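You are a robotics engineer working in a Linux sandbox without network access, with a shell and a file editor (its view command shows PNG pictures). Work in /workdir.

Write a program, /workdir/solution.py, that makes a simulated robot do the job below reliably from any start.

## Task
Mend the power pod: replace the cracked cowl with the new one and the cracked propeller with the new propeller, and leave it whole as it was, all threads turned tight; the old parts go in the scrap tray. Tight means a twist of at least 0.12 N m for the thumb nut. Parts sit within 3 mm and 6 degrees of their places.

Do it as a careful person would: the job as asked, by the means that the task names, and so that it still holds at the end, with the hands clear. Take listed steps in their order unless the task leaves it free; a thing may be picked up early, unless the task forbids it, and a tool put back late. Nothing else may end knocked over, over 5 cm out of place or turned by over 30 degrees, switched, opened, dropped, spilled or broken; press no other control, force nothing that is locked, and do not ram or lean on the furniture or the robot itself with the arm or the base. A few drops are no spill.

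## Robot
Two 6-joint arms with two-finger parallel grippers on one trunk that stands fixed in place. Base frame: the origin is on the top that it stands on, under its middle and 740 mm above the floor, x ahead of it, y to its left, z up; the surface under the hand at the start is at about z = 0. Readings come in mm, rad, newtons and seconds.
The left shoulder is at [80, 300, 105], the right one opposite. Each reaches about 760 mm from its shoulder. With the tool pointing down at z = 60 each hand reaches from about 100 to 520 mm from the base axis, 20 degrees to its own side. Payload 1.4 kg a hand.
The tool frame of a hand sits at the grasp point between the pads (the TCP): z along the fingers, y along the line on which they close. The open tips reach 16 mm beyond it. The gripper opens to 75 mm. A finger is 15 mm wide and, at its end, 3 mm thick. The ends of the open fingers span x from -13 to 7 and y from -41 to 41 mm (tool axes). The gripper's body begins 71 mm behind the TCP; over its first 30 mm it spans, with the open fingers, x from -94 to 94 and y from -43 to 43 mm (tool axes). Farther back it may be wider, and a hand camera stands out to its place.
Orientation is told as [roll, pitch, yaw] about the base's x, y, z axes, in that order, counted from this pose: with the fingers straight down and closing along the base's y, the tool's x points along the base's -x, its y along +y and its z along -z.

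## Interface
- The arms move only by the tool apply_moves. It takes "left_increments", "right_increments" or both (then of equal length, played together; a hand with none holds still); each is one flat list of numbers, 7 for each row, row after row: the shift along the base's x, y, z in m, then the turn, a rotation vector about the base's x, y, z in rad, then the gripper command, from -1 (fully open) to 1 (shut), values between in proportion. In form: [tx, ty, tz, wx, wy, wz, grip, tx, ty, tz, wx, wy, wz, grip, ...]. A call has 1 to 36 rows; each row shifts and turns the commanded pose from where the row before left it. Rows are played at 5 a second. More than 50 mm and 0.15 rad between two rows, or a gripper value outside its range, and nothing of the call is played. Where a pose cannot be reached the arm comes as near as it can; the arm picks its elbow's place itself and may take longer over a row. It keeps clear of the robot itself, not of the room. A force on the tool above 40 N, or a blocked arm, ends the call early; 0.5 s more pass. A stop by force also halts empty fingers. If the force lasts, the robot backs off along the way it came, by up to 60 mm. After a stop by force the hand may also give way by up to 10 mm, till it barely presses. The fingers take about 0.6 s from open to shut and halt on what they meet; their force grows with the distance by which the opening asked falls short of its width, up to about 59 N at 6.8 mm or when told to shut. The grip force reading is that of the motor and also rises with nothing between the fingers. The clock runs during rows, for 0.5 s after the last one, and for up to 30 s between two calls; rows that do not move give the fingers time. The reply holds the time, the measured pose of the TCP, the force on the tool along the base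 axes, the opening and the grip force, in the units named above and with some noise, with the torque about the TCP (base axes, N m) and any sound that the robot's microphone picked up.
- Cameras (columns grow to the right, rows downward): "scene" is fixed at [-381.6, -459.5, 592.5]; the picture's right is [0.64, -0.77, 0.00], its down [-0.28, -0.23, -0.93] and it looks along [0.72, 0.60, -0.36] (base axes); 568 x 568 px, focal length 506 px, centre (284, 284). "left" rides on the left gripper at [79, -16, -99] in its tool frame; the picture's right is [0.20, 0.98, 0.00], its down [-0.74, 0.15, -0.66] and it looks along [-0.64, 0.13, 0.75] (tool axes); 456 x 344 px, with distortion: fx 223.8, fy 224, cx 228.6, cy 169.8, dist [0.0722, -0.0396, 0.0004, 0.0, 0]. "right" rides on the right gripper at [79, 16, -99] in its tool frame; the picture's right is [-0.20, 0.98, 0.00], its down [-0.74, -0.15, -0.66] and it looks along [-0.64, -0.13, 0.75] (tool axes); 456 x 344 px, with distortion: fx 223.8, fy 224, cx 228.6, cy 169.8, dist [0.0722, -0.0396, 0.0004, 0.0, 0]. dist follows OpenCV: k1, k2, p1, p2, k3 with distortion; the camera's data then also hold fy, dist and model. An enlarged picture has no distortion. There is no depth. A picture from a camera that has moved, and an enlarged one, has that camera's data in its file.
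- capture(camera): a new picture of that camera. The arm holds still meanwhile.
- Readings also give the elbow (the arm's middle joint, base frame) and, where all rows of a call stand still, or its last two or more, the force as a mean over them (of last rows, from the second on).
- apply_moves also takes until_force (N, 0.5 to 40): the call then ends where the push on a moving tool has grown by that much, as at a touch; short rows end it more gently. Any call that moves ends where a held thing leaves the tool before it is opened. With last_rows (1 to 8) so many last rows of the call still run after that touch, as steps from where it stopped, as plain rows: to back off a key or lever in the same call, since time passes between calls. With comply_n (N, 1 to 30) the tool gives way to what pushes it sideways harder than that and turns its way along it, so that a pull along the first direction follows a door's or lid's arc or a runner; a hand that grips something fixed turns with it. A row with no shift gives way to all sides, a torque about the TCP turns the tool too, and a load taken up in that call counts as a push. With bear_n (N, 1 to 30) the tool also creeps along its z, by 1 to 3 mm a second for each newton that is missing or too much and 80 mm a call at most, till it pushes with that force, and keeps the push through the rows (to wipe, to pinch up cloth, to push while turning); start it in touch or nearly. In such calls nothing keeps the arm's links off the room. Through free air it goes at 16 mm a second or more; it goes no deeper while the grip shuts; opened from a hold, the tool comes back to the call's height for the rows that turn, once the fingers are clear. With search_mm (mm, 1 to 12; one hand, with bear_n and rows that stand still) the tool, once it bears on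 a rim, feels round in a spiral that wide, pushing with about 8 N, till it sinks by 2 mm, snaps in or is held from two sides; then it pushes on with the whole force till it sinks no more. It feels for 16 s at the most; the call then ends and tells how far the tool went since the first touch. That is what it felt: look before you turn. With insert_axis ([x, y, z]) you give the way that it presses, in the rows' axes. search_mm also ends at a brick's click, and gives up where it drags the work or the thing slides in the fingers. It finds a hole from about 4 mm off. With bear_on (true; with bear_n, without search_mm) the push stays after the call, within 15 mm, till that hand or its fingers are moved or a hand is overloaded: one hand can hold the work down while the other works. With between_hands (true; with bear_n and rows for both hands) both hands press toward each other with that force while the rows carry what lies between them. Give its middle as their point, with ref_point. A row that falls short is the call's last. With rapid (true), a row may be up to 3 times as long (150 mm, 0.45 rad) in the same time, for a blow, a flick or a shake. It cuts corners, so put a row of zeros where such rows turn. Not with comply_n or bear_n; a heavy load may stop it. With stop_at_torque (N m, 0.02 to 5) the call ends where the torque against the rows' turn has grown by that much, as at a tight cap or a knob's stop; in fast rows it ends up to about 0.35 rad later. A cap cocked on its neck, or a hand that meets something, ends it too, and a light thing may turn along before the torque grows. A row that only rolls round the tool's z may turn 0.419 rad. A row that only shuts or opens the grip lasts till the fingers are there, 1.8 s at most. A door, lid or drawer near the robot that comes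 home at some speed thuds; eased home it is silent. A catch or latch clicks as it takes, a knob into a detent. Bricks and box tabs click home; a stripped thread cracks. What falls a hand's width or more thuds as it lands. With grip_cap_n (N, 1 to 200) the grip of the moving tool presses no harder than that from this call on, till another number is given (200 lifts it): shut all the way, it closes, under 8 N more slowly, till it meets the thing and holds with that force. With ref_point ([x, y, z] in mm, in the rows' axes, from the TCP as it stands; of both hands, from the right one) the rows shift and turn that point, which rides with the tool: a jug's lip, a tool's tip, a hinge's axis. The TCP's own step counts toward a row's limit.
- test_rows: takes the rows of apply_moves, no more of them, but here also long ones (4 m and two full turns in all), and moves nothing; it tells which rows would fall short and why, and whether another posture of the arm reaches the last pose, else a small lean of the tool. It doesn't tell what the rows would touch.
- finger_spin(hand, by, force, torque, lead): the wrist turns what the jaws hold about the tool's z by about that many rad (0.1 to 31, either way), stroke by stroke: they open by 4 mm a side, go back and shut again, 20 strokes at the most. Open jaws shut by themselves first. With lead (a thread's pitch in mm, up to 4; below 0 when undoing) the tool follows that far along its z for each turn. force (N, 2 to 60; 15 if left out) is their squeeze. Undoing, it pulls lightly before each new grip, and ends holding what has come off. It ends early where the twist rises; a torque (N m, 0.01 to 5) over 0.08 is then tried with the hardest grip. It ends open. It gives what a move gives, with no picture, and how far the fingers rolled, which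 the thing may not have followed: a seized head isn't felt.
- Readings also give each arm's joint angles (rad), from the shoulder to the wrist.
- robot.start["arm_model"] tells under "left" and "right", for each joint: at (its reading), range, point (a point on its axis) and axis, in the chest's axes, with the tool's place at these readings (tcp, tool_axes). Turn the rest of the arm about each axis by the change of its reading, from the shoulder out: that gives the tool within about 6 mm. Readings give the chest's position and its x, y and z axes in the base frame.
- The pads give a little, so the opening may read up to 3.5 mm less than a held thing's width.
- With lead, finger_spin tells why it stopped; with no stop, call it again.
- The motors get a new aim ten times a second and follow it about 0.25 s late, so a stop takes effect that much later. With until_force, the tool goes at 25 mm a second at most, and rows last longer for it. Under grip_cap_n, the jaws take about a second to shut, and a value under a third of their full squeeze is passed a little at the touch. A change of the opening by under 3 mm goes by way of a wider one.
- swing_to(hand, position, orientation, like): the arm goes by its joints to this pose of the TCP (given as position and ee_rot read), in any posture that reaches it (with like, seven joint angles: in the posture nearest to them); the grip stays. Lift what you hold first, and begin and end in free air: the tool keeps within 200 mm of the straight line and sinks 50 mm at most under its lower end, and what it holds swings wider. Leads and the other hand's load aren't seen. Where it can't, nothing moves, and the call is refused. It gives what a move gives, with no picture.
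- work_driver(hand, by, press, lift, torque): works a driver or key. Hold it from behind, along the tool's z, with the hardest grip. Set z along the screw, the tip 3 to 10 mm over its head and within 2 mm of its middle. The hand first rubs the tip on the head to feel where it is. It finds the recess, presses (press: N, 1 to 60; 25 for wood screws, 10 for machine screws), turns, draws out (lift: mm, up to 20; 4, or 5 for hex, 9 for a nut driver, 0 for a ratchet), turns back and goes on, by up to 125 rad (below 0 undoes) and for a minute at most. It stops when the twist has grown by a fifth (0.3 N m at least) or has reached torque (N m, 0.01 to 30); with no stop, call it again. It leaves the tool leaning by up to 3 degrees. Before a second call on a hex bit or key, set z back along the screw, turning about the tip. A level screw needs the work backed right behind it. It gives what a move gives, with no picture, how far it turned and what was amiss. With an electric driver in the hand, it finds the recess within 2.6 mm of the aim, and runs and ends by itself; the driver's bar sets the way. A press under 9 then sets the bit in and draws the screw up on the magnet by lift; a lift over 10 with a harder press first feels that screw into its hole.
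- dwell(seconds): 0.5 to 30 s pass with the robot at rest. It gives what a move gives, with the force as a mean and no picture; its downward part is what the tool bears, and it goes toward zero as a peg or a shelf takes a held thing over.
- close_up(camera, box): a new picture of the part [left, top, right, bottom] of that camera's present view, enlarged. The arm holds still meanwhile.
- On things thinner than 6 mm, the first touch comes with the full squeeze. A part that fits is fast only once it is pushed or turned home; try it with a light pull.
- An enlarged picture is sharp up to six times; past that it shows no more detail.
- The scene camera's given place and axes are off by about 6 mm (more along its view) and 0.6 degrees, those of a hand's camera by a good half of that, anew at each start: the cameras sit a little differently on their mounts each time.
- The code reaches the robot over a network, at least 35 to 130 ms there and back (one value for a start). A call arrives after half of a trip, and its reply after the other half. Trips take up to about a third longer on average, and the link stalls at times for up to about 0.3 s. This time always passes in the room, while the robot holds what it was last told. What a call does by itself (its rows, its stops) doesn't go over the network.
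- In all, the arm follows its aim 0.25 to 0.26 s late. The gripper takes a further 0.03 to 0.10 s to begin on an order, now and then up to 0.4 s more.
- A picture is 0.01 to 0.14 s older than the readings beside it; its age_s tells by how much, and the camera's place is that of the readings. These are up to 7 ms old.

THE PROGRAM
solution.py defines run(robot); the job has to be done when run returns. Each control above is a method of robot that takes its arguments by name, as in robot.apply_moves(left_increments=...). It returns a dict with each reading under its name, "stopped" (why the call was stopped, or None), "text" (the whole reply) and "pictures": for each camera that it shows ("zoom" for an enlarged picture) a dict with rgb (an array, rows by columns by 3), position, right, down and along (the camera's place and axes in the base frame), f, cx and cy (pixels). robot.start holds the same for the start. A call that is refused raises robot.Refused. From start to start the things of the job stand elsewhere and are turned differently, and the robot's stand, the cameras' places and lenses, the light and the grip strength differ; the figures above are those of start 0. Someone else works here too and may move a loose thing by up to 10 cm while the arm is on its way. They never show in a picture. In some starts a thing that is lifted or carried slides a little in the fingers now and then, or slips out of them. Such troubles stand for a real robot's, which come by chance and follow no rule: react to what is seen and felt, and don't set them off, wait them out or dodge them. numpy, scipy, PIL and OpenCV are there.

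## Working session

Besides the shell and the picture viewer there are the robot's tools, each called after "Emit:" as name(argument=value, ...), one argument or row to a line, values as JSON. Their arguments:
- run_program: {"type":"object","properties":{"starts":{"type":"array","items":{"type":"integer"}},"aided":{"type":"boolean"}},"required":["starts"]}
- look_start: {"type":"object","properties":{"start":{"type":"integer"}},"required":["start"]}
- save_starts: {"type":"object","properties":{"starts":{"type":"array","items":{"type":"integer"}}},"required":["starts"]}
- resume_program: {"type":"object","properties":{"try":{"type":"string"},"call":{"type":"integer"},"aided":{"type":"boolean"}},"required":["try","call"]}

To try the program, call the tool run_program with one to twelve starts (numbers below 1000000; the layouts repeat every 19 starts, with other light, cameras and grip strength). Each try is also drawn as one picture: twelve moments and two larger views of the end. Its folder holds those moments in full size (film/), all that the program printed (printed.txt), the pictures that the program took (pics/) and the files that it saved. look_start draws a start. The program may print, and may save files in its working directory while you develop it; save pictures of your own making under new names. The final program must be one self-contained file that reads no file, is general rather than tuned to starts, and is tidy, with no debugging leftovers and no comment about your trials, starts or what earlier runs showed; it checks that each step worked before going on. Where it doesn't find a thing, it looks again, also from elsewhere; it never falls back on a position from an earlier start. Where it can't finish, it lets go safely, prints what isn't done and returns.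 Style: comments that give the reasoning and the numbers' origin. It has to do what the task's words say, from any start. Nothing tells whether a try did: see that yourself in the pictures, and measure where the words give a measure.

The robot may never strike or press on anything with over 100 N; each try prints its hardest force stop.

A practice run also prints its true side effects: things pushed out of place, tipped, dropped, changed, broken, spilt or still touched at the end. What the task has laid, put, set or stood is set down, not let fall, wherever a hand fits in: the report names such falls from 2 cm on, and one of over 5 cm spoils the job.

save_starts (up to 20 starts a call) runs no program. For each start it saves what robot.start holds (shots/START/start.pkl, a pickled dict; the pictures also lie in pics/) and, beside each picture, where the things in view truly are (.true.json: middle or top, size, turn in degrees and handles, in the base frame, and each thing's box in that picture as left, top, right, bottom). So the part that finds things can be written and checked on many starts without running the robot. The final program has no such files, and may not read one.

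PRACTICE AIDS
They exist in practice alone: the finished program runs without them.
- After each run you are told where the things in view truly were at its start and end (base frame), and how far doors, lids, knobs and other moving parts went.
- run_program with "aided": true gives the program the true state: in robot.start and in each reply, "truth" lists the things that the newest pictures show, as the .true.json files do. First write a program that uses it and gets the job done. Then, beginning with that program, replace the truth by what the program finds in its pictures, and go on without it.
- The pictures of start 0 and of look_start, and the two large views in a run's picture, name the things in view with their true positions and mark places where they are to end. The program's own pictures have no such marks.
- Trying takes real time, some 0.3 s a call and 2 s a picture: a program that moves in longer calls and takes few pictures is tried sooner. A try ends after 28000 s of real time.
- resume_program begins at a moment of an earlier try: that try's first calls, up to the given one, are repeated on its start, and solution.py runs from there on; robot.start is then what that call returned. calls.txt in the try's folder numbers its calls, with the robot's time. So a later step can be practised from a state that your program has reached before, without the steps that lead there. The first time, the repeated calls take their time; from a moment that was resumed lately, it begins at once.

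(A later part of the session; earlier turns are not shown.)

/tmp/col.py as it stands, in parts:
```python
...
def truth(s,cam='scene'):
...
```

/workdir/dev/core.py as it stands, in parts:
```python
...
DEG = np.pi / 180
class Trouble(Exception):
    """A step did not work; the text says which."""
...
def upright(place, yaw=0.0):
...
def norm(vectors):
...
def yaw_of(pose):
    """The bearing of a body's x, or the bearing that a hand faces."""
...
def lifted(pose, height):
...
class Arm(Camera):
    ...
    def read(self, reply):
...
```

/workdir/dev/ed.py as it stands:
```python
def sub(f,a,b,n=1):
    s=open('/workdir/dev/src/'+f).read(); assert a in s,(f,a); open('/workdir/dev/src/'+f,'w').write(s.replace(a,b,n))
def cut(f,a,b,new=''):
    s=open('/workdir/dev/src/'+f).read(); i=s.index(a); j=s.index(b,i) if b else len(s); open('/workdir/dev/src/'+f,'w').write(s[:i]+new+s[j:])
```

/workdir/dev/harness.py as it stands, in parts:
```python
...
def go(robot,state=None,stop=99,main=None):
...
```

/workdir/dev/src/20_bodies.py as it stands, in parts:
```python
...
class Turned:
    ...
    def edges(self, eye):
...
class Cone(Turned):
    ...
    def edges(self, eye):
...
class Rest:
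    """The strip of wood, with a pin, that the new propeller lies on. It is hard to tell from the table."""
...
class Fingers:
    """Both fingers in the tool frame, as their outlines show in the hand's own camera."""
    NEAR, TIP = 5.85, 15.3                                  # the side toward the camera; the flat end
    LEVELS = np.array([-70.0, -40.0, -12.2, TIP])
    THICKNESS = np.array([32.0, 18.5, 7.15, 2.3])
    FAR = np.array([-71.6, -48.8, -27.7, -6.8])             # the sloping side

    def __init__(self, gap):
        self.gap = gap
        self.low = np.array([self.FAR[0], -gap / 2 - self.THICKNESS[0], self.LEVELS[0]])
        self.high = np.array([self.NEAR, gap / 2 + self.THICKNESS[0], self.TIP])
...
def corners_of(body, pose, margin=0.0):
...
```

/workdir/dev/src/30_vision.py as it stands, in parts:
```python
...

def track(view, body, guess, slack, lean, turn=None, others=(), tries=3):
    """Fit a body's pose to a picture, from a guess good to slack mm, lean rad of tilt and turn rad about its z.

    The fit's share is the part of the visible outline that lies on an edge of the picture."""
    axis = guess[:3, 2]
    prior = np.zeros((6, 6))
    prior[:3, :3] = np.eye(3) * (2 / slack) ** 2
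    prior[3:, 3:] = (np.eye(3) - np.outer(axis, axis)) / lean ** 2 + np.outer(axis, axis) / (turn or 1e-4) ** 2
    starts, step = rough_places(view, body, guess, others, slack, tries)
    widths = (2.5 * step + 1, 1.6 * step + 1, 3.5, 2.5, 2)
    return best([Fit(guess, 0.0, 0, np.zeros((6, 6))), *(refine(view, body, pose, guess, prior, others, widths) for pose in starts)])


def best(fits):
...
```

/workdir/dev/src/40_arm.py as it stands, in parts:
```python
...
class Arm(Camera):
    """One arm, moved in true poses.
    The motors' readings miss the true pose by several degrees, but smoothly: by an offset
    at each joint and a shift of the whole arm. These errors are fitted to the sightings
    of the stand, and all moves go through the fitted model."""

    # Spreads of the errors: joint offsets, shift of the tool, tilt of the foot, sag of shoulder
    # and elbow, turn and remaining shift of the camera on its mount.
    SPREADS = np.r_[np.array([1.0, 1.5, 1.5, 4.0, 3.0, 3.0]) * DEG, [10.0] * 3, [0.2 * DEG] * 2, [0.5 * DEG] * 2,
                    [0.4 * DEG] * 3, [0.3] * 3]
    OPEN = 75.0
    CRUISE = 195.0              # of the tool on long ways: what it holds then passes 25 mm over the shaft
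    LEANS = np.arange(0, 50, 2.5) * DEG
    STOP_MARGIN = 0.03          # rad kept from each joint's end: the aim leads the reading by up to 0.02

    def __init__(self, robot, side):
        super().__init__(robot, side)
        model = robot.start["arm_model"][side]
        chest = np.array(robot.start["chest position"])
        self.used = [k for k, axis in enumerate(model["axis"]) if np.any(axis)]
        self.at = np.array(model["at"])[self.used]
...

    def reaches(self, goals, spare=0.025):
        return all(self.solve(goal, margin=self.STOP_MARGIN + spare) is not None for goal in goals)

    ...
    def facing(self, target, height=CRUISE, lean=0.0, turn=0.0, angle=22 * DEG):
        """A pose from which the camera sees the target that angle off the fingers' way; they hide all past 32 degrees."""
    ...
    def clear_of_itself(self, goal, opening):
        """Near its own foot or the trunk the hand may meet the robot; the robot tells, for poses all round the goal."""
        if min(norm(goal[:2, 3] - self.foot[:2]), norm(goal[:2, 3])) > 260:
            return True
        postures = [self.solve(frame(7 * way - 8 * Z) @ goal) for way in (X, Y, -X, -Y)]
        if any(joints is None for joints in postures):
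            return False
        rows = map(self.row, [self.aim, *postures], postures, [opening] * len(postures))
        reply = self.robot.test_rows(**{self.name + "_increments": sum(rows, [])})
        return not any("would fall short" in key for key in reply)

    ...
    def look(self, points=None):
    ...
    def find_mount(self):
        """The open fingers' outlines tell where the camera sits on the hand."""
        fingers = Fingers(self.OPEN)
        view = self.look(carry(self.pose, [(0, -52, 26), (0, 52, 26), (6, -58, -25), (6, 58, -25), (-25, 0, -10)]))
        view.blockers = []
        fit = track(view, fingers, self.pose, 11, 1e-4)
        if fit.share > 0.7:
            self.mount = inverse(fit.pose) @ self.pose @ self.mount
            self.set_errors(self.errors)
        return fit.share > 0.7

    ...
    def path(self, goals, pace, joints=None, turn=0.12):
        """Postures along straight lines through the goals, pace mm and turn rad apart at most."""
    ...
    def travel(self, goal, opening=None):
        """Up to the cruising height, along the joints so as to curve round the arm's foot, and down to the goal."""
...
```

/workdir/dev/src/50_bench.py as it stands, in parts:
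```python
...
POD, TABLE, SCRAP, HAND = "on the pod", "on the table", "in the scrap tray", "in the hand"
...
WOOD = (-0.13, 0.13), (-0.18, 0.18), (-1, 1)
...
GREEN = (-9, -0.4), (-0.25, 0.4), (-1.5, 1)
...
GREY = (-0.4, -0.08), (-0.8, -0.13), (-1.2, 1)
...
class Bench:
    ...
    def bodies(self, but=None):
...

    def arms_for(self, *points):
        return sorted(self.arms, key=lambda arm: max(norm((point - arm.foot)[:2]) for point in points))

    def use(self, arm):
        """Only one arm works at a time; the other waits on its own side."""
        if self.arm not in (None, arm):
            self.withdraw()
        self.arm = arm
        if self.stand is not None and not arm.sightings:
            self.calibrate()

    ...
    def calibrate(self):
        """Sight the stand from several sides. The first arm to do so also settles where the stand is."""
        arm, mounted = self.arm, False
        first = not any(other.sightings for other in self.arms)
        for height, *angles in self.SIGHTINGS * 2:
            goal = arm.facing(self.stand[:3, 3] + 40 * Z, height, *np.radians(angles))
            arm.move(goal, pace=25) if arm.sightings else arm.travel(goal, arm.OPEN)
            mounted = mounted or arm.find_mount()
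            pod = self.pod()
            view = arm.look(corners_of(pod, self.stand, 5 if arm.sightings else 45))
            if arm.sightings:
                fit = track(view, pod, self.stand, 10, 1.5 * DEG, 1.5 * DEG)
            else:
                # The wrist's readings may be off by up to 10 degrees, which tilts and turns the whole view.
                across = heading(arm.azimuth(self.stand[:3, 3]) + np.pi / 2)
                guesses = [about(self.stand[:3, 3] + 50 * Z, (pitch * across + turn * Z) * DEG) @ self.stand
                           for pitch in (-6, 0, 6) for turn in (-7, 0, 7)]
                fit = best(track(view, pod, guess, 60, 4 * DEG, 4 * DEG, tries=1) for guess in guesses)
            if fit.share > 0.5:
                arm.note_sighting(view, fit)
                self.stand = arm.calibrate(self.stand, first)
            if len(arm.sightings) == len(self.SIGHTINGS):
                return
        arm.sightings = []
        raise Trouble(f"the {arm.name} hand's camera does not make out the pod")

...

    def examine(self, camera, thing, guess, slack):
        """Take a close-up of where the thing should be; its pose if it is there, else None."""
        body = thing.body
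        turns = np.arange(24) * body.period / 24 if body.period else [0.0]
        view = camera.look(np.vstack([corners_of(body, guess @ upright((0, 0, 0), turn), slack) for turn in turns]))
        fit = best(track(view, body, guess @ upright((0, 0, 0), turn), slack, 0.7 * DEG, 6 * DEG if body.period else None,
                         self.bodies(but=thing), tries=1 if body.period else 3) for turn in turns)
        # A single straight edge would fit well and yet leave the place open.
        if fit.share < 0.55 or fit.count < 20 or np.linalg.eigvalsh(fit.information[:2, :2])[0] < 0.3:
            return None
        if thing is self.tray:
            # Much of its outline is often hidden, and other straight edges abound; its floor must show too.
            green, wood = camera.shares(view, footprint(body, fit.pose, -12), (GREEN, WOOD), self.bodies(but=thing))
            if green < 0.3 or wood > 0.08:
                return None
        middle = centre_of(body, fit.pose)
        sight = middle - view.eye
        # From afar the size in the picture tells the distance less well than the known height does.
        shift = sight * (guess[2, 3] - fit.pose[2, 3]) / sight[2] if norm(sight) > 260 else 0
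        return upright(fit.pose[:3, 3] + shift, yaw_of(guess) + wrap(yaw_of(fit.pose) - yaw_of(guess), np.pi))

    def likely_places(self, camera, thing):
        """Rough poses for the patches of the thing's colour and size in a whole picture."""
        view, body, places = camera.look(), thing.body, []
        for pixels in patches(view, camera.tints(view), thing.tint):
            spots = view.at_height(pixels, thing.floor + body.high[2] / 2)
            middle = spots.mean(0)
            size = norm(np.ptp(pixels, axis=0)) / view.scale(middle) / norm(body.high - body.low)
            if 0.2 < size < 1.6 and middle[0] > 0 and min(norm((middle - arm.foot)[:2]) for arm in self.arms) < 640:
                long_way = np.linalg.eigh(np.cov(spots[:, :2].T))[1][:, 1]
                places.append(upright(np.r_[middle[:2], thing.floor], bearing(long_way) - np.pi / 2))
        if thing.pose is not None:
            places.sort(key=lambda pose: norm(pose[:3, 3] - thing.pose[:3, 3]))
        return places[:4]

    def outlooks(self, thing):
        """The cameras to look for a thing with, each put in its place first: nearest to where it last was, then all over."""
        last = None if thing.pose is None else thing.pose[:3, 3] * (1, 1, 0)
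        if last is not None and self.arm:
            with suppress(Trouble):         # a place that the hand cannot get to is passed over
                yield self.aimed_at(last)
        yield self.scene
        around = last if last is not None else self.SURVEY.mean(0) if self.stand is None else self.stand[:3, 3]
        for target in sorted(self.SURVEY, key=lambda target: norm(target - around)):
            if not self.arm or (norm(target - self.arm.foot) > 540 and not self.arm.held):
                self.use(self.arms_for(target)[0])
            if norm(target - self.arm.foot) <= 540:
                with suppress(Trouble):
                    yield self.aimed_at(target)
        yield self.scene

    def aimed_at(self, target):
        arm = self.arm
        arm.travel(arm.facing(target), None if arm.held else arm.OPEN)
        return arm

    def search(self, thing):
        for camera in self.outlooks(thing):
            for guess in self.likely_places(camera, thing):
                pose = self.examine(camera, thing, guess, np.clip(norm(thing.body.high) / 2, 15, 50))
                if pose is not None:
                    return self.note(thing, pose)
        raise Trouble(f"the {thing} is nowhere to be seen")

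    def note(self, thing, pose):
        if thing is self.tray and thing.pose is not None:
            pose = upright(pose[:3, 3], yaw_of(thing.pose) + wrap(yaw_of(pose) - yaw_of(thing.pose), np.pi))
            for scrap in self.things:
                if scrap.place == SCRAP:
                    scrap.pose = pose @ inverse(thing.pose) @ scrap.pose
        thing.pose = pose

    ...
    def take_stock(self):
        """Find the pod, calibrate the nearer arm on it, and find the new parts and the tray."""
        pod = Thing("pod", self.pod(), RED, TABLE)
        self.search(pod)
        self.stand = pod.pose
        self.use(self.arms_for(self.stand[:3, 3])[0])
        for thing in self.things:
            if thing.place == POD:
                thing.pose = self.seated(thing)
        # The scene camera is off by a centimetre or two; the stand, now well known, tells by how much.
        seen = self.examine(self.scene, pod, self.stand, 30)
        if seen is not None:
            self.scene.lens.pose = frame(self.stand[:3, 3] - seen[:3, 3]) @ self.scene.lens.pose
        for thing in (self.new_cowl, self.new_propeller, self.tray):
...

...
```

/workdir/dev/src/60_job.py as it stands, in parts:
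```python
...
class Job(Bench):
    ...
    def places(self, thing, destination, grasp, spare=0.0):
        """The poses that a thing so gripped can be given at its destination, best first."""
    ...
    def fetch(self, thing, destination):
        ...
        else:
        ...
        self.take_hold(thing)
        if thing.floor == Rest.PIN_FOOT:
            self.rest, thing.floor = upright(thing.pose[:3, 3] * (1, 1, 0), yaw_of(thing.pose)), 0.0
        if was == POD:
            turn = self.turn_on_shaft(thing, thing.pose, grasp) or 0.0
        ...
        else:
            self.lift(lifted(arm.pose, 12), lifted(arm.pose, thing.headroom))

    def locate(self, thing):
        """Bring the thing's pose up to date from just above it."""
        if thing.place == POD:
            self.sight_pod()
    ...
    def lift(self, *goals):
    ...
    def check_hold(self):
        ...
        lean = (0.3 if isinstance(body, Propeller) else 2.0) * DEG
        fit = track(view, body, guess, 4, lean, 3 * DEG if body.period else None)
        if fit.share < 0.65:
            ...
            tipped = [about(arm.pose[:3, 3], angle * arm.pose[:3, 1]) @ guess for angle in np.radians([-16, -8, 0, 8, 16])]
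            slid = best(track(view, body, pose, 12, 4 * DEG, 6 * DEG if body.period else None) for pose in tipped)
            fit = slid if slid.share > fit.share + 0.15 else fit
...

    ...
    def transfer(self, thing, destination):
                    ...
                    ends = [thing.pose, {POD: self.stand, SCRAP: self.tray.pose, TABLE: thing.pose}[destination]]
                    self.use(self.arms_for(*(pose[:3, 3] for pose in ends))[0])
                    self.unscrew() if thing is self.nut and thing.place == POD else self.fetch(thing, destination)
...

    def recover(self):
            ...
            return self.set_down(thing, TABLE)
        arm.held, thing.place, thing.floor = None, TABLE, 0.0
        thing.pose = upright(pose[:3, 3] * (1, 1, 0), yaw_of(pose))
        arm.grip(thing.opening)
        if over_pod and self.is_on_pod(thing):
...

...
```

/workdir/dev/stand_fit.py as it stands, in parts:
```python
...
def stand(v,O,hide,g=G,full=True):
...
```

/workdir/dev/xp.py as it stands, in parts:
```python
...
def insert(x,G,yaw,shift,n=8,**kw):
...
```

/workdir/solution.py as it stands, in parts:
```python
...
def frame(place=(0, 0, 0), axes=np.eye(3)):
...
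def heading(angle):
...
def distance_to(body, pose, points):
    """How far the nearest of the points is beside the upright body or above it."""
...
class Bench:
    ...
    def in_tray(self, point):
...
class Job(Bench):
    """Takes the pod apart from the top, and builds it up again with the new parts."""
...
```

View /tmp/m.png

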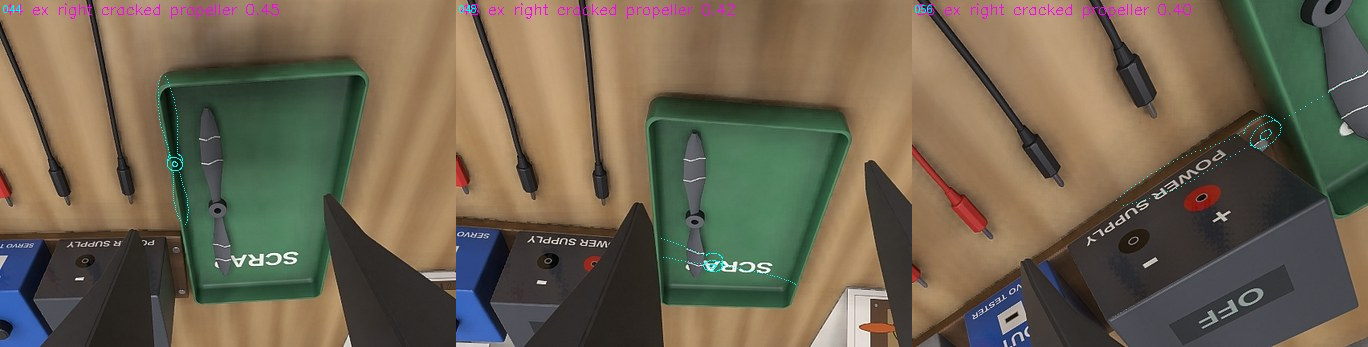

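```bash
cd /workdir/dev; cat > /tmp/e.py <<'E'
import sys; sys.path.insert(0,'/workdir/dev')
from ed import sub,cut
f='50_bench.py'
sub(f,'''    def examine(self, camera, thing, guess, slack):
        """Take a close-up of where the thing should be; its pose if it is there, else None."""
        body = thing.body
        turns = np.arange(24) * body.period / 24 if body.period else [0.0]
        view = camera.look(np.vstack([corners_of(body, guess @ upright((0, 0, 0), turn), slack) for turn in turns]))
        fit = best(track(view, body, guess @ upright((0, 0, 0), turn), slack, 0.7 * DEG, 6 * DEG if body.period else None,
                         self.bodies(but=thing), tries=1 if body.period else 3) for turn in turns)
        # A single straight edge would fit well and yet leave the place open.
        if fit.share < 0.55 or fit.count < 20 or np.linalg.eigvalsh(fit.information[:2, :2])[0] < 0.3:
            return None
''','''    def examine(self, camera, thing, guess, slack, least=0.55):
        """Take a close-up of where the thing should be; its pose if that share of its outline shows, else None."""
        body, others = thing.body, self.bodies(but=thing)
        turns = np.arange(24) * body.period / 24 if body.period else [0.0]
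        guesses = [guess @ upright((0, 0, 0), turn) for turn in turns]
        view = camera.look(np.vstack([corners_of(body, pose, slack) for pose in guesses]))
        # A wide reach is searched on a blurred picture, in which blades are lost; so a narrow one is searched too.
        fit = best(track(view, body, pose, reach, 0.7 * DEG, 6 * DEG, others, tries=1 if body.period else 3)
                   for pose in guesses for reach in {slack, min(slack, 25)})
        # A single straight edge would fit well and yet leave the place open.
        if fit.share < least or fit.count < 20 or np.linalg.eigvalsh(fit.information[:2, :2])[0] < 0.3:
            return None
''')
sub(f,"(GREEN, WOOD), self.bodies(but=thing))","(GREEN, WOOD), others)")
sub(f,'''    def arms_for(self, *points):
        return sorted(self.arms, key=lambda arm: max(norm((point - arm.foot)[:2]) for point in points))
''','''    def arm_for(self, *points):
        """The arm nearest to the points, of those that get to the pod: no other can be calibrated."""
        able = [arm for arm in self.arms if self.stand is None or arm.way_to(self.stand[:3, 3]) < arm.REACH]
        return min(able or self.arms, key=lambda arm: max(map(arm.way_to, points)))
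''')
sub(f,"if self.stand is not None and not arm.sightings:","if self.stand is not None and len(arm.sightings) < len(self.SIGHTINGS):")
sub(f,'''        arm, mounted = self.arm, False
        first = not any''','''        arm, mounted = self.arm, False
        arm.sightings = []
        first = not any''')
sub(f,'''        arm.sightings = []
        raise Trouble(f"the {arm.name} hand's camera''','''        raise Trouble(f"the {arm.name} hand's camera''')
sub(f,"min(norm((middle - arm.foot)[:2]) for arm in self.arms) < 640","min(arm.way_to(middle) for arm in self.arms) < Arm.REACH + 100")
sub(f,"return places[:4]","return places[:6]")
cut(f,"    def outlooks(self, thing):","    def note(self, thing, pose):",'''    def outlooks(self, thing):
        """The cameras to seek a thing with, each put in its place first: round where it last was, then all over."""
        around = self.SURVEY.mean(0) if self.stand is None else self.stand[:3, 3]
        if thing.pose is not None:
            around = thing.pose[:3, 3] * (1, 1, 0)
            # A view ends just short of its target on the near side, so the hand also looks turned to either side.
            for turn in np.radians([0, 75, -75]):
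                with suppress(Trouble):     # a place that the hand cannot get to is passed over
                    yield self.aimed_at(around, turn)
        yield self.scene
        for target in sorted(self.SURVEY, key=lambda target: norm(target - around)):
            with suppress(Trouble):
                if not self.arm or (self.arm.way_to(target) > Arm.REACH and not self.arm.held):
                    self.use(self.arm_for(target))
                if self.arm.way_to(target) <= Arm.REACH:
                    yield self.aimed_at(target)
        yield self.scene

    def aimed_at(self, target, turn=0.0):
        arm = self.arm
        arm.travel(arm.facing(target, turn=turn), None if arm.held else arm.OPEN)
        return arm

    def search(self, thing):
        # A grey thing takes any edge for its own, and the bench has grey things with many edges.
        least = 0.72 if thing.tint is GREY else 0.55
        for camera in self.outlooks(thing):
            for guess in self.likely_places(camera, thing):
                pose = self.examine(camera, thing, guess, np.clip(norm(thing.body.high) / 2, 15, 50), least)
                if pose is not None:
                    return self.note(thing, pose)
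        raise Trouble(f"the {thing} is nowhere to be seen")

''')
sub(f,"self.use(self.arms_for(self.stand[:3, 3])[0])","self.use(self.arm_for(self.stand[:3, 3]))")
f='40_arm.py'
sub(f,"    OPEN = 75.0\n","    OPEN = 75.0\n    REACH = 540.0               # from the foot, along the table\n")
sub(f,'''    def reaches(self, goals''','''    def way_to(self, point):
        return norm((point - self.foot)[:2])

    def reaches(self, goals''')
sub(f,"if min(norm(goal[:2, 3] - self.foot[:2]), norm(goal[:2, 3])) > 260:","if min(self.way_to(goal[:3, 3]), norm(goal[:2, 3])) > 260:")
f='30_vision.py'
sub(f,"def track(view, body, guess, slack, lean, turn=None, others=(), tries=3):","def track(view, body, guess, slack, lean, turn, others=(), tries=3):")
sub(f,'''    axis = guess[:3, 2]
    prior = np.zeros''','''    axis, turn = guess[:3, 2], turn if body.period else 1e-4        # a round body's turn does not show
    prior = np.zeros''')
sub(f,"/ (turn or 1e-4) ** 2","/ turn ** 2")
sub('40_arm.py',"fit = track(view, fingers, self.pose, 11, 1e-4)","fit = track(view, fingers, self.pose, 11, 1e-4, 1e-4)")
sub('20_bodies.py','''    NEAR, TIP = 5.85''','''    period = 2 * np.pi
    NEAR, TIP = 5.85''')
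f='60_job.py'
sub(f,"lean, 3 * DEG if body.period else None)","lean, 3 * DEG)")
sub(f,"4 * DEG, 6 * DEG if body.period else None)","4 * DEG, 6 * DEG)")
sub(f,"self.use(self.arms_for(*(pose[:3, 3] for pose in ends))[0])","self.use(self.arm_for(*(pose[:3, 3] for pose in ends)))")
sub(f,'''        if thing.floor == Rest.PIN_FOOT:
            self.rest, thing.floor = upright(thing.pose[:3, 3] * (1, 1, 0), yaw_of(thing.pose)), 0.0
        if was == POD:''','''        if was == POD:''')
sub(f,'''            self.lift(lifted(arm.pose, 12), lifted(arm.pose, thing.headroom))
''','''            self.lift(lifted(arm.pose, 12), lifted(arm.pose, thing.headroom))
        if thing.floor == Rest.PIN_FOOT:
            self.rest = upright(thing.pose[:3, 3] * (1, 1, 0), yaw_of(thing.pose))
        thing.floor = 0.0
''')
sub(f,'''        arm.held, thing.place, thing.floor = None, TABLE, 0.0
        thing.pose = upright(pose[:3, 3] * (1, 1, 0), yaw_of(pose))
''','''        arm.held, thing.place = None, TABLE
        thing.pose = upright(np.r_[pose[:2, 3], thing.floor], yaw_of(pose))
''')
E
python3 /tmp/e.py && python3 build.py && python3 -c "import core"; grep -n "arms_for" src/*.py *.py | grep -v final_035
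```

```text
moved.py:17:        job.arm=job.arms_for(P,job.stand[:3,3])[0]
moved2.py:20:                n+=1; job.arm=job.arms_for(P,job.stand[:3,3])[0]
moved2.py:26:        ends=[th.pose,{POD:job.stand,SCRAP:job.tray.pose,TABLE:th.pose}[dest]]; job.arm=job.arms_for(*(p[:3,3] for p in ends))[0]
```

```bash
cd /workdir; cat dev/sm.py
```

```text
import sys,glob,re,ast,numpy as np
# sm.py PREFIX : per run: troubles, large hold shifts, things that jumped while not held, pecks
for d in sorted(glob.glob(f'/workdir/runs/{sys.argv[1]}_*')):
    L=open(d+'/log.txt').read().splitlines(); out=[]; step=''; pecks={}
    for l in L:
        n=l[1:].split()[0]
        if 'STEP' in l: step=l.split('STEP ')[1].split(' real')[0]
        if 'TROUBLE' in l: out.append(f'{n} T:{l.split("TROUBLE ")[1][:70]}')
        if 'peck/press' in l: pecks[step.split()[0]]=pecks.get(step.split()[0],0)+1
        if ' hold ' in l:
            s=float(re.search(r'hold (\S+)/',l).group(1)); v=np.array(l.split('d [')[1].strip(' ]').split(),float)
            if np.linalg.norm(v)>4.5 or s<0.55: out.append(f'{n} hold[{step[:14]}] {s} {v}')
        if re.search(r' pod 0\.[0-4]',l): out.append(f'{n} pod '+re.search(r' pod (\S+)',l).group(1))
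        if 'likely' in l and step: out.append(f'{n} search '+l.split('likely ')[1].split(' [')[0])
    print(d.split('/')[-1],'pecks',''.join(str(min(v,9)) for v in pecks.values()),'|','; '.join(out)[:int(sys.argv[2]) if len(sys.argv)>2 else 420])
```

```bash
cd /workdir; sed -i 's/job.arms_for(\(.*\))\[0\]/job.arm_for(\1)/' dev/moved.py dev/moved2.py; cat > dev/movers.py <<'E'
import sys,glob,ast,re,numpy as np
for f in sorted(glob.glob(f'/workdir/runs/{sys.argv[1]}*/truth.txt')):
    log=open(f.replace('truth.txt','log.txt')).read().splitlines()
    steps=[(int(l[1:].split()[0]),l.split('STEP ')[1].split(' real')[0]) for l in log if 'STEP' in l]
    last={}; ev={}
    for l in open(f):
        n,t,rest=l.split(' ',2); n=int(n)
        st=[s for k,s in steps if k<n]; st=st[-1] if st else 'stock'
        for name,c,yaw,tilt in ast.literal_eval(rest):
            c=np.array(c)
            if name in last:
                c0,n0,st0=last[name]
                if np.linalg.norm((c-c0)[:2])>15 and abs(c[2]-c0[2])<2 and c[2]<40: ev.setdefault(name,[]).append((n0,n,st,c0[:2].tolist(),c[:2].tolist()))
            last[name]=(c,n,st)
    print(f.split('/')[-2],{k:(v[0][0],v[-1][1],v[0][2],v[0][3],v[-1][4]) for k,v in ev.items()} or '')
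E
python3 dev/movers.py 03 | cut -c1-330 | grep "{"; python3 dev/movers.py 02 | cut -c1-250 | grep "{"; ls runs/03[0-7]*/truth.txt | wc -l
```

```text
031_start11 {'thick washer': (248, 249, '9 washer on the pod', [294.0, 328.0], [318.0, 389.0])}
031_start3 {'new cowl': (175, 176, '6 new cowl on the pod', [409.0, 413.0], [462.0, 451.0])}
032_start1 {'spinner cone': (352, 353, '11 cone on the pod', [271.0, 149.0], [232.0, 223.0])}
033_start13 {'thumb nut': (215, 253, '10 thumb nut on the pod', [213.0, 439.0], [269.0, 517.0])}
033_start14 {'thumb nut': (217, 237, '10 thumb nut on the pod', [271.0, 449.0], [275.0, 377.0])}
033_start202 {'spinner cone': (244, 245, '10 thumb nut on the pod', [239.0, 324.0], [276.0, 413.0])}
034_start201 {'spinner cone': (260, 261, '10 thumb nut on the pod', [278.0, 230.0], [358.0, 192.0])}
037_start0 {'spinner backplate': (269, 272, '7 backplate on the pod', [188.0, 134.0], [95.0, 113.0])}
037_start1 {'new cowl': (210, 211, '6 new cowl on the pod', [367.0, 432.0], [323.0, 476.0])}
037_start11 {'new cowl': (278, 279, '5 new cowl on the pod', [421.0, 177.0], [354.0, 216.0])}
50
```

```bash
cd /workdir/dev; cat >> harness.py <<'E'

def virtual_mover(seed):
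    """dev only: parks parts 70-100 mm off the chosen spot and, when they are fetched again, believes them at that spot"""
    rng=np.random.default_rng(seed); nominal={}
    old=Job.parking
    def parking(self,thing):
        spots=old(self,thing)
        if thing.name in nominal or not spots or (thing,TABLE) not in self.steps: return spots
        P0=spots[0][:3,3]; out=[]
        for a in rng.uniform(0,2*np.pi,40):
            P=P0+rng.uniform(70,100)*heading(a)
            if min(distance_to(*o,P[None]) for o in self.bodies(but=thing))-thing.body.width/2>15 and not self.in_tray(P) and norm(P)>85 and self.arm.way_to(P)>95: out.append(frame(P))
        nominal[thing.name]=P0; log('VIRTUAL nominal',thing,P0)
        return out+spots
    Job.parking=parking
    oldt=Job.transfer
    def transfer(self,thing,dest):
        if dest==POD and thing.place==TABLE:
            if thing.name in nominal: P=nominal[thing.name]
            else: P=thing.pose[:3,3]+rng.uniform(70,100)*heading(rng.uniform(0,2*np.pi))
            log('VIRTUAL true',thing,thing.pose[:2,3],'believed',P[:2])
            if min(distance_to(*o,P[None]) for o in self.bodies(but=thing))>45: thing.pose=upright(np.r_[P[:2],thing.pose[2,3]],yaw_of(thing.pose))
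            else: log('   (skipped)')
        return oldt(self,thing,dest)
    Job.transfer=transfer
E
cat > stub_vm.py <<'E'
import sys; sys.path.insert(0,'/workdir/dev')
import harness, numpy as np
def run(robot):
    harness.virtual_mover(int(np.asarray(robot.start['pictures']['scene']['rgb']).sum()))
    harness.go(robot)
E
cp stub_vm.py ../solution.py
```

```text
(no output)
```

Emit:
run_program(
  starts=[0,1,4,5,9,11,15,17],
  aided=true,
)

```text
start 0: the program ran to its end; ended at 543 s after 340 calls; force stops 0; side effects: none; picture: runs/038_start0/film.png
truly, at the start (base frame, mm): new cowl middle [375.0, 544.0, 26.0], turned -18.0 degrees; spinner backplate middle [367.0, 305.0, 95.0], turned -90.0 degrees; new propeller middle [254.0, 390.0, 20.0], turned -63.0 degrees; spinner cone middle [367.0, 305.0, 124.0], turned -90.0 degrees; cracked cowl middle [367.0, 305.0, 62.0], turned -90.0 degrees; cracked propeller middle [367.0, 305.0, 103.0], turned -90.0 degrees; scrap top [460.0, 107.0, 4.0], turned -91.0 degrees; red plug middle [434.0, -275.0, 6.0], turned -90.0 degrees; orange plug middle [430.0, -330.0, 6.0], turned -90.0 degrees; red plug middle [434.0, -215.0, 6.0], turned -90.0 degrees; red lead middle [313.0, -245.0, 3.0]; black plug middle [434.0, -160.0, 6.0], turned -90.0 degrees; propeller rest middle [254.0, 390.0, 12.0], turned -63.0 degrees; black lead middle [313.0, -130.0, 3.0]; scrap tray middle [460.0, 107.0, 15.0], turned -91.0 degrees; black plug middle [434.0, -100.0, 6.0], turned -90.0 degrees
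truly, at the end (base frame, mm): new cowl middle [367.0, 305.0, 62.0], turned -55.0 degrees; spinner backplate middle [367.0, 305.0, 95.0], turned -91.0 degrees; new propeller middle [262.0, 68.0, 5.0], turned 150.0 degrees; spinner cone middle [236.0, 146.0, 25.0], turned -133.0 degrees; cracked cowl middle [395.0, 88.0, 30.0], turned -123.0 degrees; cracked propeller middle [458.0, 146.0, 9.0], turned -2.0 degrees; red plug middle [434.0, -275.0, 6.0], turned -90.0 degrees; orange plug middle [430.0, -330.0, 6.0], turned -90.0 degrees; red plug middle [434.0, -215.0, 6.0], turned -90.0 degrees; red lead middle [313.0, -245.0, 3.0]; black plug middle [434.0, -160.0, 6.0], turned -90.0 degrees; propeller rest middle [253.0, 390.0, 12.0], turned -63.0 degrees; black lead middle [313.0, -130.0, 3.0]; black plug middle [434.0, -100.0, 6.0], turned -90.0 degrees; wiring chart middle [699.0, -435.0, 173.0], turned -90.0 degrees; leaflet middle [625.0, 446.0, 133.0], turned -92.0 degrees
Trouble with the new propeller: the new propeller cannot be put on as it is held.
Trouble with the new propeller: the new propeller cannot be put on as it is held.
Trouble with the new propeller: the new propeller cannot be put on as it is held.
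Trouble with the new propeller: the new propeller cannot be put on as it is held.
Trouble with the new propeller: the new propeller cannot be put on as it is held.
Stopped: the new propeller could not be got on the pod

start 1: the program ran to its end; ended at 609 s after 354 calls; force stops 0; side effects: none; picture: runs/038_start1/film.png
truly, at the start (base frame, mm): new cowl middle [417.0, 441.0, 26.0], turned -155.0 degrees; spinner backplate middle [367.0, 305.0, 95.0], turned -90.0 degrees; new propeller middle [253.0, 534.0, 20.0], turned -77.0 degrees; spinner cone middle [367.0, 305.0, 124.0], turned -90.0 degrees; cracked cowl middle [367.0, 305.0, 62.0], turned -90.0 degrees; cracked propeller middle [367.0, 305.0, 103.0], turned -90.0 degrees; scrap top [483.0, 133.0, 4.0], turned -98.0 degrees; red plug middle [434.0, -275.0, 6.0], turned -90.0 degrees; orange plug middle [430.0, -330.0, 6.0], turned -90.0 degrees; red plug middle [434.0, -215.0, 6.0], turned -90.0 degrees; red lead middle [313.0, -245.0, 3.0]; black plug middle [434.0, -160.0, 6.0], turned -90.0 degrees; scrap tray middle [483.0, 133.0, 15.0], turned -98.0 degrees; black lead middle [313.0, -130.0, 3.0]; black plug middle [434.0, -100.0, 6.0], turned -90.0 degrees; leaflet middle [657.0, 460.0, 133.0], turned -93.0 degrees
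truly, at the end (base frame, mm): new cowl middle [367.0, 305.0, 62.0], turned -176.0 degrees; spinner backplate middle [366.0, 305.0, 95.0], turned -152.0 degrees; new propeller middle [367.0, 305.0, 103.0], turned -91.0 degrees; thick washer middle [367.0, 304.0, 111.0], turned -155.0 degrees; thumb nut middle [367.0, 305.0, 119.0], turned -159.0 degrees; spinner cone middle [367.0, 305.0, 124.0], turned -90.0 degrees; cracked cowl middle [414.0, 120.0, 30.0], turned -117.0 degrees; cracked propeller middle [488.0, 168.0, 9.0], turned 172.0 degrees; red plug middle [434.0, -275.0, 6.0], turned -90.0 degrees; orange plug middle [430.0, -330.0, 6.0], turned -90.0 degrees; red plug middle [434.0, -215.0, 6.0], turned -90.0 degrees; red lead middle [313.0, -245.0, 3.0]; black plug middle [434.0, -160.0, 6.0], turned -90.0 degrees; black lead middle [313.0, -130.0, 3.0]; black plug middle [434.0, -100.0, 6.0], turned -90.0 degrees; propeller rest middle [253.0, 534.0, 12.0], turned -77.0 degrees

start 4: the program ran to its end; ended at 638 s after 388 calls; force stops 0; side effects: none; picture: runs/038_start4/film.png
truly, at the start (base frame, mm): spinner backplate middle [367.0, 305.0, 95.0], turned -90.0 degrees; new propeller middle [342.0, 523.0, 20.0], turned -109.0 degrees; spinner cone middle [367.0, 305.0, 124.0], turned -90.0 degrees; cracked cowl middle [367.0, 305.0, 62.0], turned -90.0 degrees; cracked propeller middle [367.0, 305.0, 103.0], turned -90.0 degrees; scrap top [458.0, 98.0, 4.0], turned -91.0 degrees; red plug middle [434.0, -275.0, 6.0], turned -90.0 degrees; orange plug middle [430.0, -330.0, 6.0], turned -90.0 degrees; red plug middle [434.0, -215.0, 6.0], turned -90.0 degrees; red lead middle [313.0, -245.0, 3.0]; black plug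 middle [434.0, -160.0, 6.0], turned -90.0 degrees; black lead middle [313.0, -130.0, 3.0]; black plug middle [434.0, -100.0, 6.0], turned -90.0 degrees; scrap tray middle [458.0, 98.0, 15.0], turned -91.0 degrees; leaflet middle [612.0, 419.0, 133.0], turned -92.0 degrees; propeller rest middle [342.0, 523.0, 12.0], turned -109.0 degrees
truly, at the end (base frame, mm): new cowl middle [367.0, 304.0, 62.0], turned -178.0 degrees; spinner backplate middle [367.0, 305.0, 95.0], turned -89.0 degrees; new propeller middle [367.0, 305.0, 103.0], turned -90.0 degrees; thick washer middle [366.0, 305.0, 111.0], turned -130.0 degrees; thumb nut middle [367.0, 305.0, 119.0], turned -147.0 degrees; spinner cone middle [367.0, 305.0, 124.0], turned -90.0 degrees; cracked cowl middle [389.0, 78.0, 30.0], turned -125.0 degrees; cracked propeller middle [453.0, 132.0, 9.0], turned 179.0 degrees; red plug middle [434.0, -275.0, 6.0], turned -90.0 degrees; orange plug middle [430.0, -330.0, 6.0], turned -90.0 degrees; red plug middle [434.0, -215.0, 6.0], turned -90.0 degrees; red lead middle [313.0, -245.0, 3.0]; black plug middle [434.0, -160.0, 6.0], turned -90.0 degrees; black lead middle [313.0, -130.0, 3.0]; black plug middle [434.0, -100.0, 6.0], turned -90.0 degrees; propeller rest middle [342.0, 523.0, 12.0], turned -109.0 degrees
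Trouble with the backplate: the backplate came down on something.
Trouble with the backplate: the backplate came down on something.
Trouble with the backplate: the backplate came down on something.

start 5: the program ran to its end; ended at 624 s after 357 calls; force stops 0; side effects: none; picture: runs/038_start5/film.png
truly, at the start (base frame, mm): new cowl middle [229.0, 68.0, 26.0], turned -41.0 degrees; spinner backplate middle [317.0, 55.0, 95.0], turned -90.0 degrees; new propeller middle [232.0, 280.0, 20.0], turned -73.0 degrees; spinner cone middle [317.0, 55.0, 124.0], turned -90.0 degrees; cracked cowl middle [317.0, 55.0, 62.0], turned -90.0 degrees; cracked propeller middle [317.0, 55.0, 103.0], turned -90.0 degrees; black plug middle [384.0, -350.0, 6.0], turned -90.0 degrees; leaflet middle [532.0, 209.0, 133.0], turned -99.0 degrees; black plug middle [384.0, -410.0, 6.0], turned -90.0 degrees; scrap tray middle [261.0, -240.0, 15.0], turned -93.0 degrees; propeller rest middle [232.0, 280.0, 12.0], turned -73.0 degrees; black lead middle [263.0, -380.0, 3.0]; red plug middle [384.0, -465.0, 6.0], turned -90.0 degrees; red plug middle [384.0, -525.0, 6.0], turned -90.0 degrees; red lead middle [263.0, -495.0, 3.0]
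truly, at the end (base frame, mm): new cowl middle [317.0, 55.0, 62.0], turned -11.0 degrees; spinner backplate middle [317.0, 55.0, 95.0], turned -133.0 degrees; new propeller middle [317.0, 55.0, 103.0], turned 90.0 degrees; thick washer middle [316.0, 55.0, 111.0], turned -134.0 degrees; thumb nut middle [317.0, 55.0, 119.0], turned -159.0 degrees; spinner cone middle [317.0, 55.0, 124.0], turned 90.0 degrees; cracked cowl middle [317.0, -264.0, 30.0], turned -135.0 degrees; cracked propeller middle [260.0, -208.0, 9.0], turned 177.0 degrees; black lead middle [263.0, -380.0, 3.0]; red lead middle [263.0, -495.0, 3.0]; propeller rest middle [232.0, 280.0, 12.0], turned -73.0 degrees; black plug middle [384.0, -410.0, 6.0], turned -90.0 degrees; black plug middle [384.0, -350.0, 6.0], turned -90.0 degrees; red plug middle [384.0, -465.0, 6.0], turned -90.0 degrees; scrap tray middle [261.0, -240.0, 15.0], turned -93.0 degrees; red plug middle [384.0, -525.0, 6.0], turned -90.0 degrees

start 9: the program ran to its end; ended at 688 s after 377 calls; force stops 0; side effects: none; picture: runs/038_start9/film.png
truly, at the start (base frame, mm): new cowl middle [377.0, 411.0, 26.0], turned -103.0 degrees; spinner backplate middle [367.0, 305.0, 95.0], turned -90.0 degrees; new propeller middle [214.0, 495.0, 20.0], turned -63.0 degrees; spinner cone middle [367.0, 305.0, 124.0], turned -90.0 degrees; cracked cowl middle [367.0, 305.0, 62.0], turned -90.0 degrees; cracked propeller middle [367.0, 305.0, 103.0], turned -90.0 degrees; scrap top [388.0, 106.0, 4.0], turned -87.0 degrees; red plug middle [434.0, -275.0, 6.0], turned -90.0 degrees; orange plug middle [430.0, -330.0, 6.0], turned -90.0 degrees; red plug middle [434.0, -215.0, 6.0], turned -90.0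 degrees; red lead middle [313.0, -245.0, 3.0]; black plug middle [434.0, -160.0, 6.0], turned -90.0 degrees; black lead middle [313.0, -130.0, 3.0]; scrap tray middle [388.0, 106.0, 15.0], turned -87.0 degrees; black plug middle [434.0, -100.0, 6.0], turned -90.0 degrees; leaflet middle [631.0, 427.0, 133.0], turned -86.0 degrees
truly, at the end (base frame, mm): new cowl middle [367.0, 305.0, 62.0], turned -121.0 degrees; spinner backplate middle [368.0, 305.0, 95.0], turned -90.0 degrees; new propeller middle [367.0, 305.0, 103.0], turned -90.0 degrees; thick washer middle [367.0, 305.0, 111.0], turned -90.0 degrees; thumb nut middle [367.0, 305.0, 119.0], turned -54.0 degrees; spinner cone middle [367.0, 305.0, 124.0], turned -90.0 degrees; cracked cowl middle [324.0, 85.0, 30.0], turned -130.0 degrees; cracked propeller middle [385.0, 141.0, 9.0], turned 3.0 degrees; scrap top [388.0, 105.0, 4.0], turned -87.0 degrees; red plug middle [434.0, -275.0, 6.0], turned -90.0 degrees; orange plug middle [430.0, -330.0, 6.0], turned -90.0 degrees; red plug middle [434.0, -215.0, 6.0], turned -90.0 degrees; red lead middle [313.0, -245.0, 3.0]; black plug middle [434.0, -160.0, 6.0], turned -90.0 degrees; propeller rest middle [212.0, 494.0, 12.0], turned -63.0 degrees; black lead middle [313.0, -130.0, 3.0]

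start 11: the program ran to its end; ended at 406 s after 443 calls; force stops 0; side effects: none; picture: runs/038_start11/film.png
truly, at the start (base frame, mm): new cowl middle [421.0, 177.0, 26.0], turned 29.0 degrees; spinner backplate middle [317.0, 55.0, 95.0], turned -90.0 degrees; new propeller middle [169.0, 185.0, 20.0], turned -82.0 degrees; spinner cone middle [317.0, 55.0, 124.0], turned -90.0 degrees; cracked cowl middle [317.0, 55.0, 62.0], turned -90.0 degrees; cracked propeller middle [317.0, 55.0, 103.0], turned -90.0 degrees; scrap top [412.0, -228.0, 4.0], turned -87.0 degrees; black plug middle [384.0, -350.0, 6.0], turned -90.0 degrees; scrap tray middle [412.0, -228.0, 15.0], turned -87.0 degrees; black plug middle [384.0, -410.0, 6.0], turned -90.0 degrees; black lead middle [263.0, -380.0, 3.0]; red plug middle [384.0, -465.0, 6.0], turned -90.0 degrees; red plug middle [384.0, -525.0, 6.0], turned -90.0 degrees; leaflet middle [616.0, 135.0, 133.0], turned -90.0 degrees; red lead middle [263.0, -495.0, 3.0]; propeller rest middle [169.0, 185.0, 12.0], turned -82.0 degrees
truly, at the end (base frame, mm): new cowl middle [317.0, 55.0, 62.0], turned 3.0 degrees; spinner backplate middle [317.0, 55.0, 95.0], turned -81.0 degrees; new propeller middle [169.0, 185.0, 20.0], turned -82.0 degrees; thick washer middle [284.0, 356.0, 3.0], turned 51.0 degrees; thumb nut middle [348.0, 425.0, 6.0], turned -89.0 degrees; spinner cone middle [288.0, 260.0, 25.0], turned -57.0 degrees; cracked cowl middle [343.0, -214.0, 30.0], turned -127.0 degrees; cracked propeller middle [414.0, -269.0, 9.0], turned -178.0 degrees; scrap top [412.0, -228.0, 4.0], turned -87.0 degrees; black lead middle [263.0, -380.0, 3.0]; red lead middle [263.0, -495.0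, 3.0]; black plug middle [384.0, -410.0, 6.0], turned -90.0 degrees; black plug middle [384.0, -350.0, 6.0], turned -90.0 degrees; red plug middle [384.0, -465.0, 6.0], turned -90.0 degrees; red plug middle [384.0, -525.0, 6.0], turned -90.0 degrees; propeller rest middle [169.0, 185.0, 12.0], turned -82.0 degrees
Trouble with the new propeller: the left hand has no way to get the new propeller on the pod.
Trouble with the new propeller: the left hand has no way to get the new propeller on the pod.
Trouble with the new propeller: the left hand has no way to get the new propeller on the pod.
Trouble with the new propeller: the left hand has no way to get the new propeller on the pod.
Trouble with the new propeller: the left hand has no way to get the new propeller on the pod.
Stopped: the new propeller could not be got on the pod

start 15: the program ran to its end; ended at 686 s after 409 calls; force stops 0; side effects: none; picture: runs/038_start15/film.png
truly, at the start (base frame, mm): new cowl middle [228.0, 103.0, 26.0], turned 145.0 degrees; spinner backplate middle [317.0, 55.0, 95.0], turned -90.0 degrees; new propeller middle [265.0, 308.0, 20.0], turned -63.0 degrees; spinner cone middle [317.0, 55.0, 124.0], turned -90.0 degrees; cracked cowl middle [317.0, 55.0, 62.0], turned -90.0 degrees; cracked propeller middle [317.0, 55.0, 103.0], turned -90.0 degrees; scrap top [418.0, -213.0, 4.0], turned -96.0 degrees; black plug middle [384.0, -350.0, 6.0], turned -90.0 degrees; scrap tray middle [418.0, -213.0, 15.0], turned -96.0 degrees; black plug middle [384.0, -410.0, 6.0], turned -90.0 degrees; propeller rest middle [265.0, 308.0, 12.0], turned -63.0 degrees; black lead middle [263.0, -380.0, 3.0]; red plug middle [384.0, -465.0, 6.0], turned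 -90.0 degrees; leaflet middle [536.0, 123.0, 133.0], turned -98.0 degrees; red plug middle [384.0, -525.0, 6.0], turned -90.0 degrees; red lead middle [263.0, -495.0, 3.0]
truly, at the end (base frame, mm): new cowl middle [317.0, 55.0, 62.0], turned 150.0 degrees; spinner backplate middle [316.0, 55.0, 95.0], turned -131.0 degrees; new propeller middle [317.0, 55.0, 103.0], turned 90.0 degrees; thick washer middle [316.0, 55.0, 111.0], turned -134.0 degrees; thumb nut middle [317.0, 55.0, 119.0], turned -96.0 degrees; spinner cone middle [317.0, 55.0, 124.0], turned -90.0 degrees; cracked cowl middle [351.0, -191.0, 30.0], turned -124.0 degrees; cracked propeller middle [410.0, -254.0, 9.0], turned 174.0 degrees; scrap top [418.0, -213.0, 4.0], turned -96.0 degrees; black lead middle [263.0, -380.0, 3.0]; propeller rest middle [263.0, 308.0, 12.0], turned -63.0 degrees; red lead middle [263.0, -495.0, 3.0]; black plug middle [384.0, -410.0, 6.0], turned -90.0 degrees; black plug middle [384.0, -350.0, 6.0], turned -90.0 degrees; red plug middle [384.0, -465.0, 6.0], turned -90.0 degrees; red plug middle [384.0, -525.0, 6.0], turned -90.0 degrees

start 17: the program ran to its end; ended at 495 s after 1132 calls; force stops 0; side effects: none; picture: runs/038_start17/film.png
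truly, at the start (base frame, mm): new cowl middle [134.0, 106.0, 26.0], turned 39.0 degrees; spinner backplate middle [317.0, 55.0, 95.0], turned -90.0 degrees; new propeller middle [299.0, 303.0, 20.0], turned -106.0 degrees; spinner cone middle [317.0, 55.0, 124.0], turned -90.0 degrees; cracked cowl middle [317.0, 55.0, 62.0], turned -90.0 degrees; cracked propeller middle [317.0, 55.0, 103.0], turned -90.0 degrees; scrap top [390.0, -194.0, 4.0], turned -77.0 degrees; black plug middle [384.0, -350.0, 6.0], turned -90.0 degrees; propeller rest middle [299.0, 303.0, 12.0], turned -106.0 degrees; scrap tray middle [390.0, -194.0, 15.0], turned -77.0 degrees; black plug middle [384.0, -410.0, 6.0], turned -90.0 degrees; leaflet middle [539.0, 200.0, 133.0], turned -104.0 degrees; black lead middle [263.0, -380.0, 3.0]; red plug middle [384.0, -465.0, 6.0], turned -90.0 degrees; red plug middle [384.0, -525.0, 6.0], turned -90.0 degrees; red lead middle [263.0, -495.0, 3.0]
truly, at the end (base frame, mm): new cowl middle [134.0, 106.0, 26.0], turned 39.0 degrees; spinner backplate middle [173.0, -27.0, 4.0], turned 142.0 degrees; new propeller middle [299.0, 303.0, 20.0], turned -106.0 degrees; thumb nut middle [222.0, 227.0, 6.0], turned -138.0 degrees; cracked cowl middle [378.0, -179.0, 30.0], turned -120.0 degrees; cracked propeller middle [393.0, -233.0, 9.0], turned -167.0 degrees; scrap top [390.0, -194.0, 4.0], turned -77.0 degrees; black lead middle [263.0, -380.0, 3.0]; propeller rest middle [299.0, 303.0, 12.0], turned -106.0 degrees; red lead middle [263.0, -495.0, 3.0]; black plug middle [384.0, -410.0, 6.0], turned -90.0 degrees; black plug middle [384.0, -350.0, 6.0], turned -90.0 degrees; red plug middle [384.0, -465.0, 6.0], turned -90.0 degrees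; red plug middle [384.0, -525.0, 6.0], turned -90.0 degrees; orange plug middle [380.0, -580.0, 6.0], turned -90.0 degrees; scrap tray middle [390.0, -194.0, 15.0], turned -77.0 degrees
Trouble with the new cowl: the left hand has no way to get the new cowl on the pod.
Trouble with the new cowl: the left hand has no way to get the new cowl on the pod.
Trouble with the new cowl: the left hand has no way to get the new cowl on the pod.
Trouble with the new cowl: the left hand has no way to get the new cowl on the pod.
Trouble with the new cowl: the left hand has no way to get the new cowl on the pod.
Stopped: the new cowl could not be got on the pod
```

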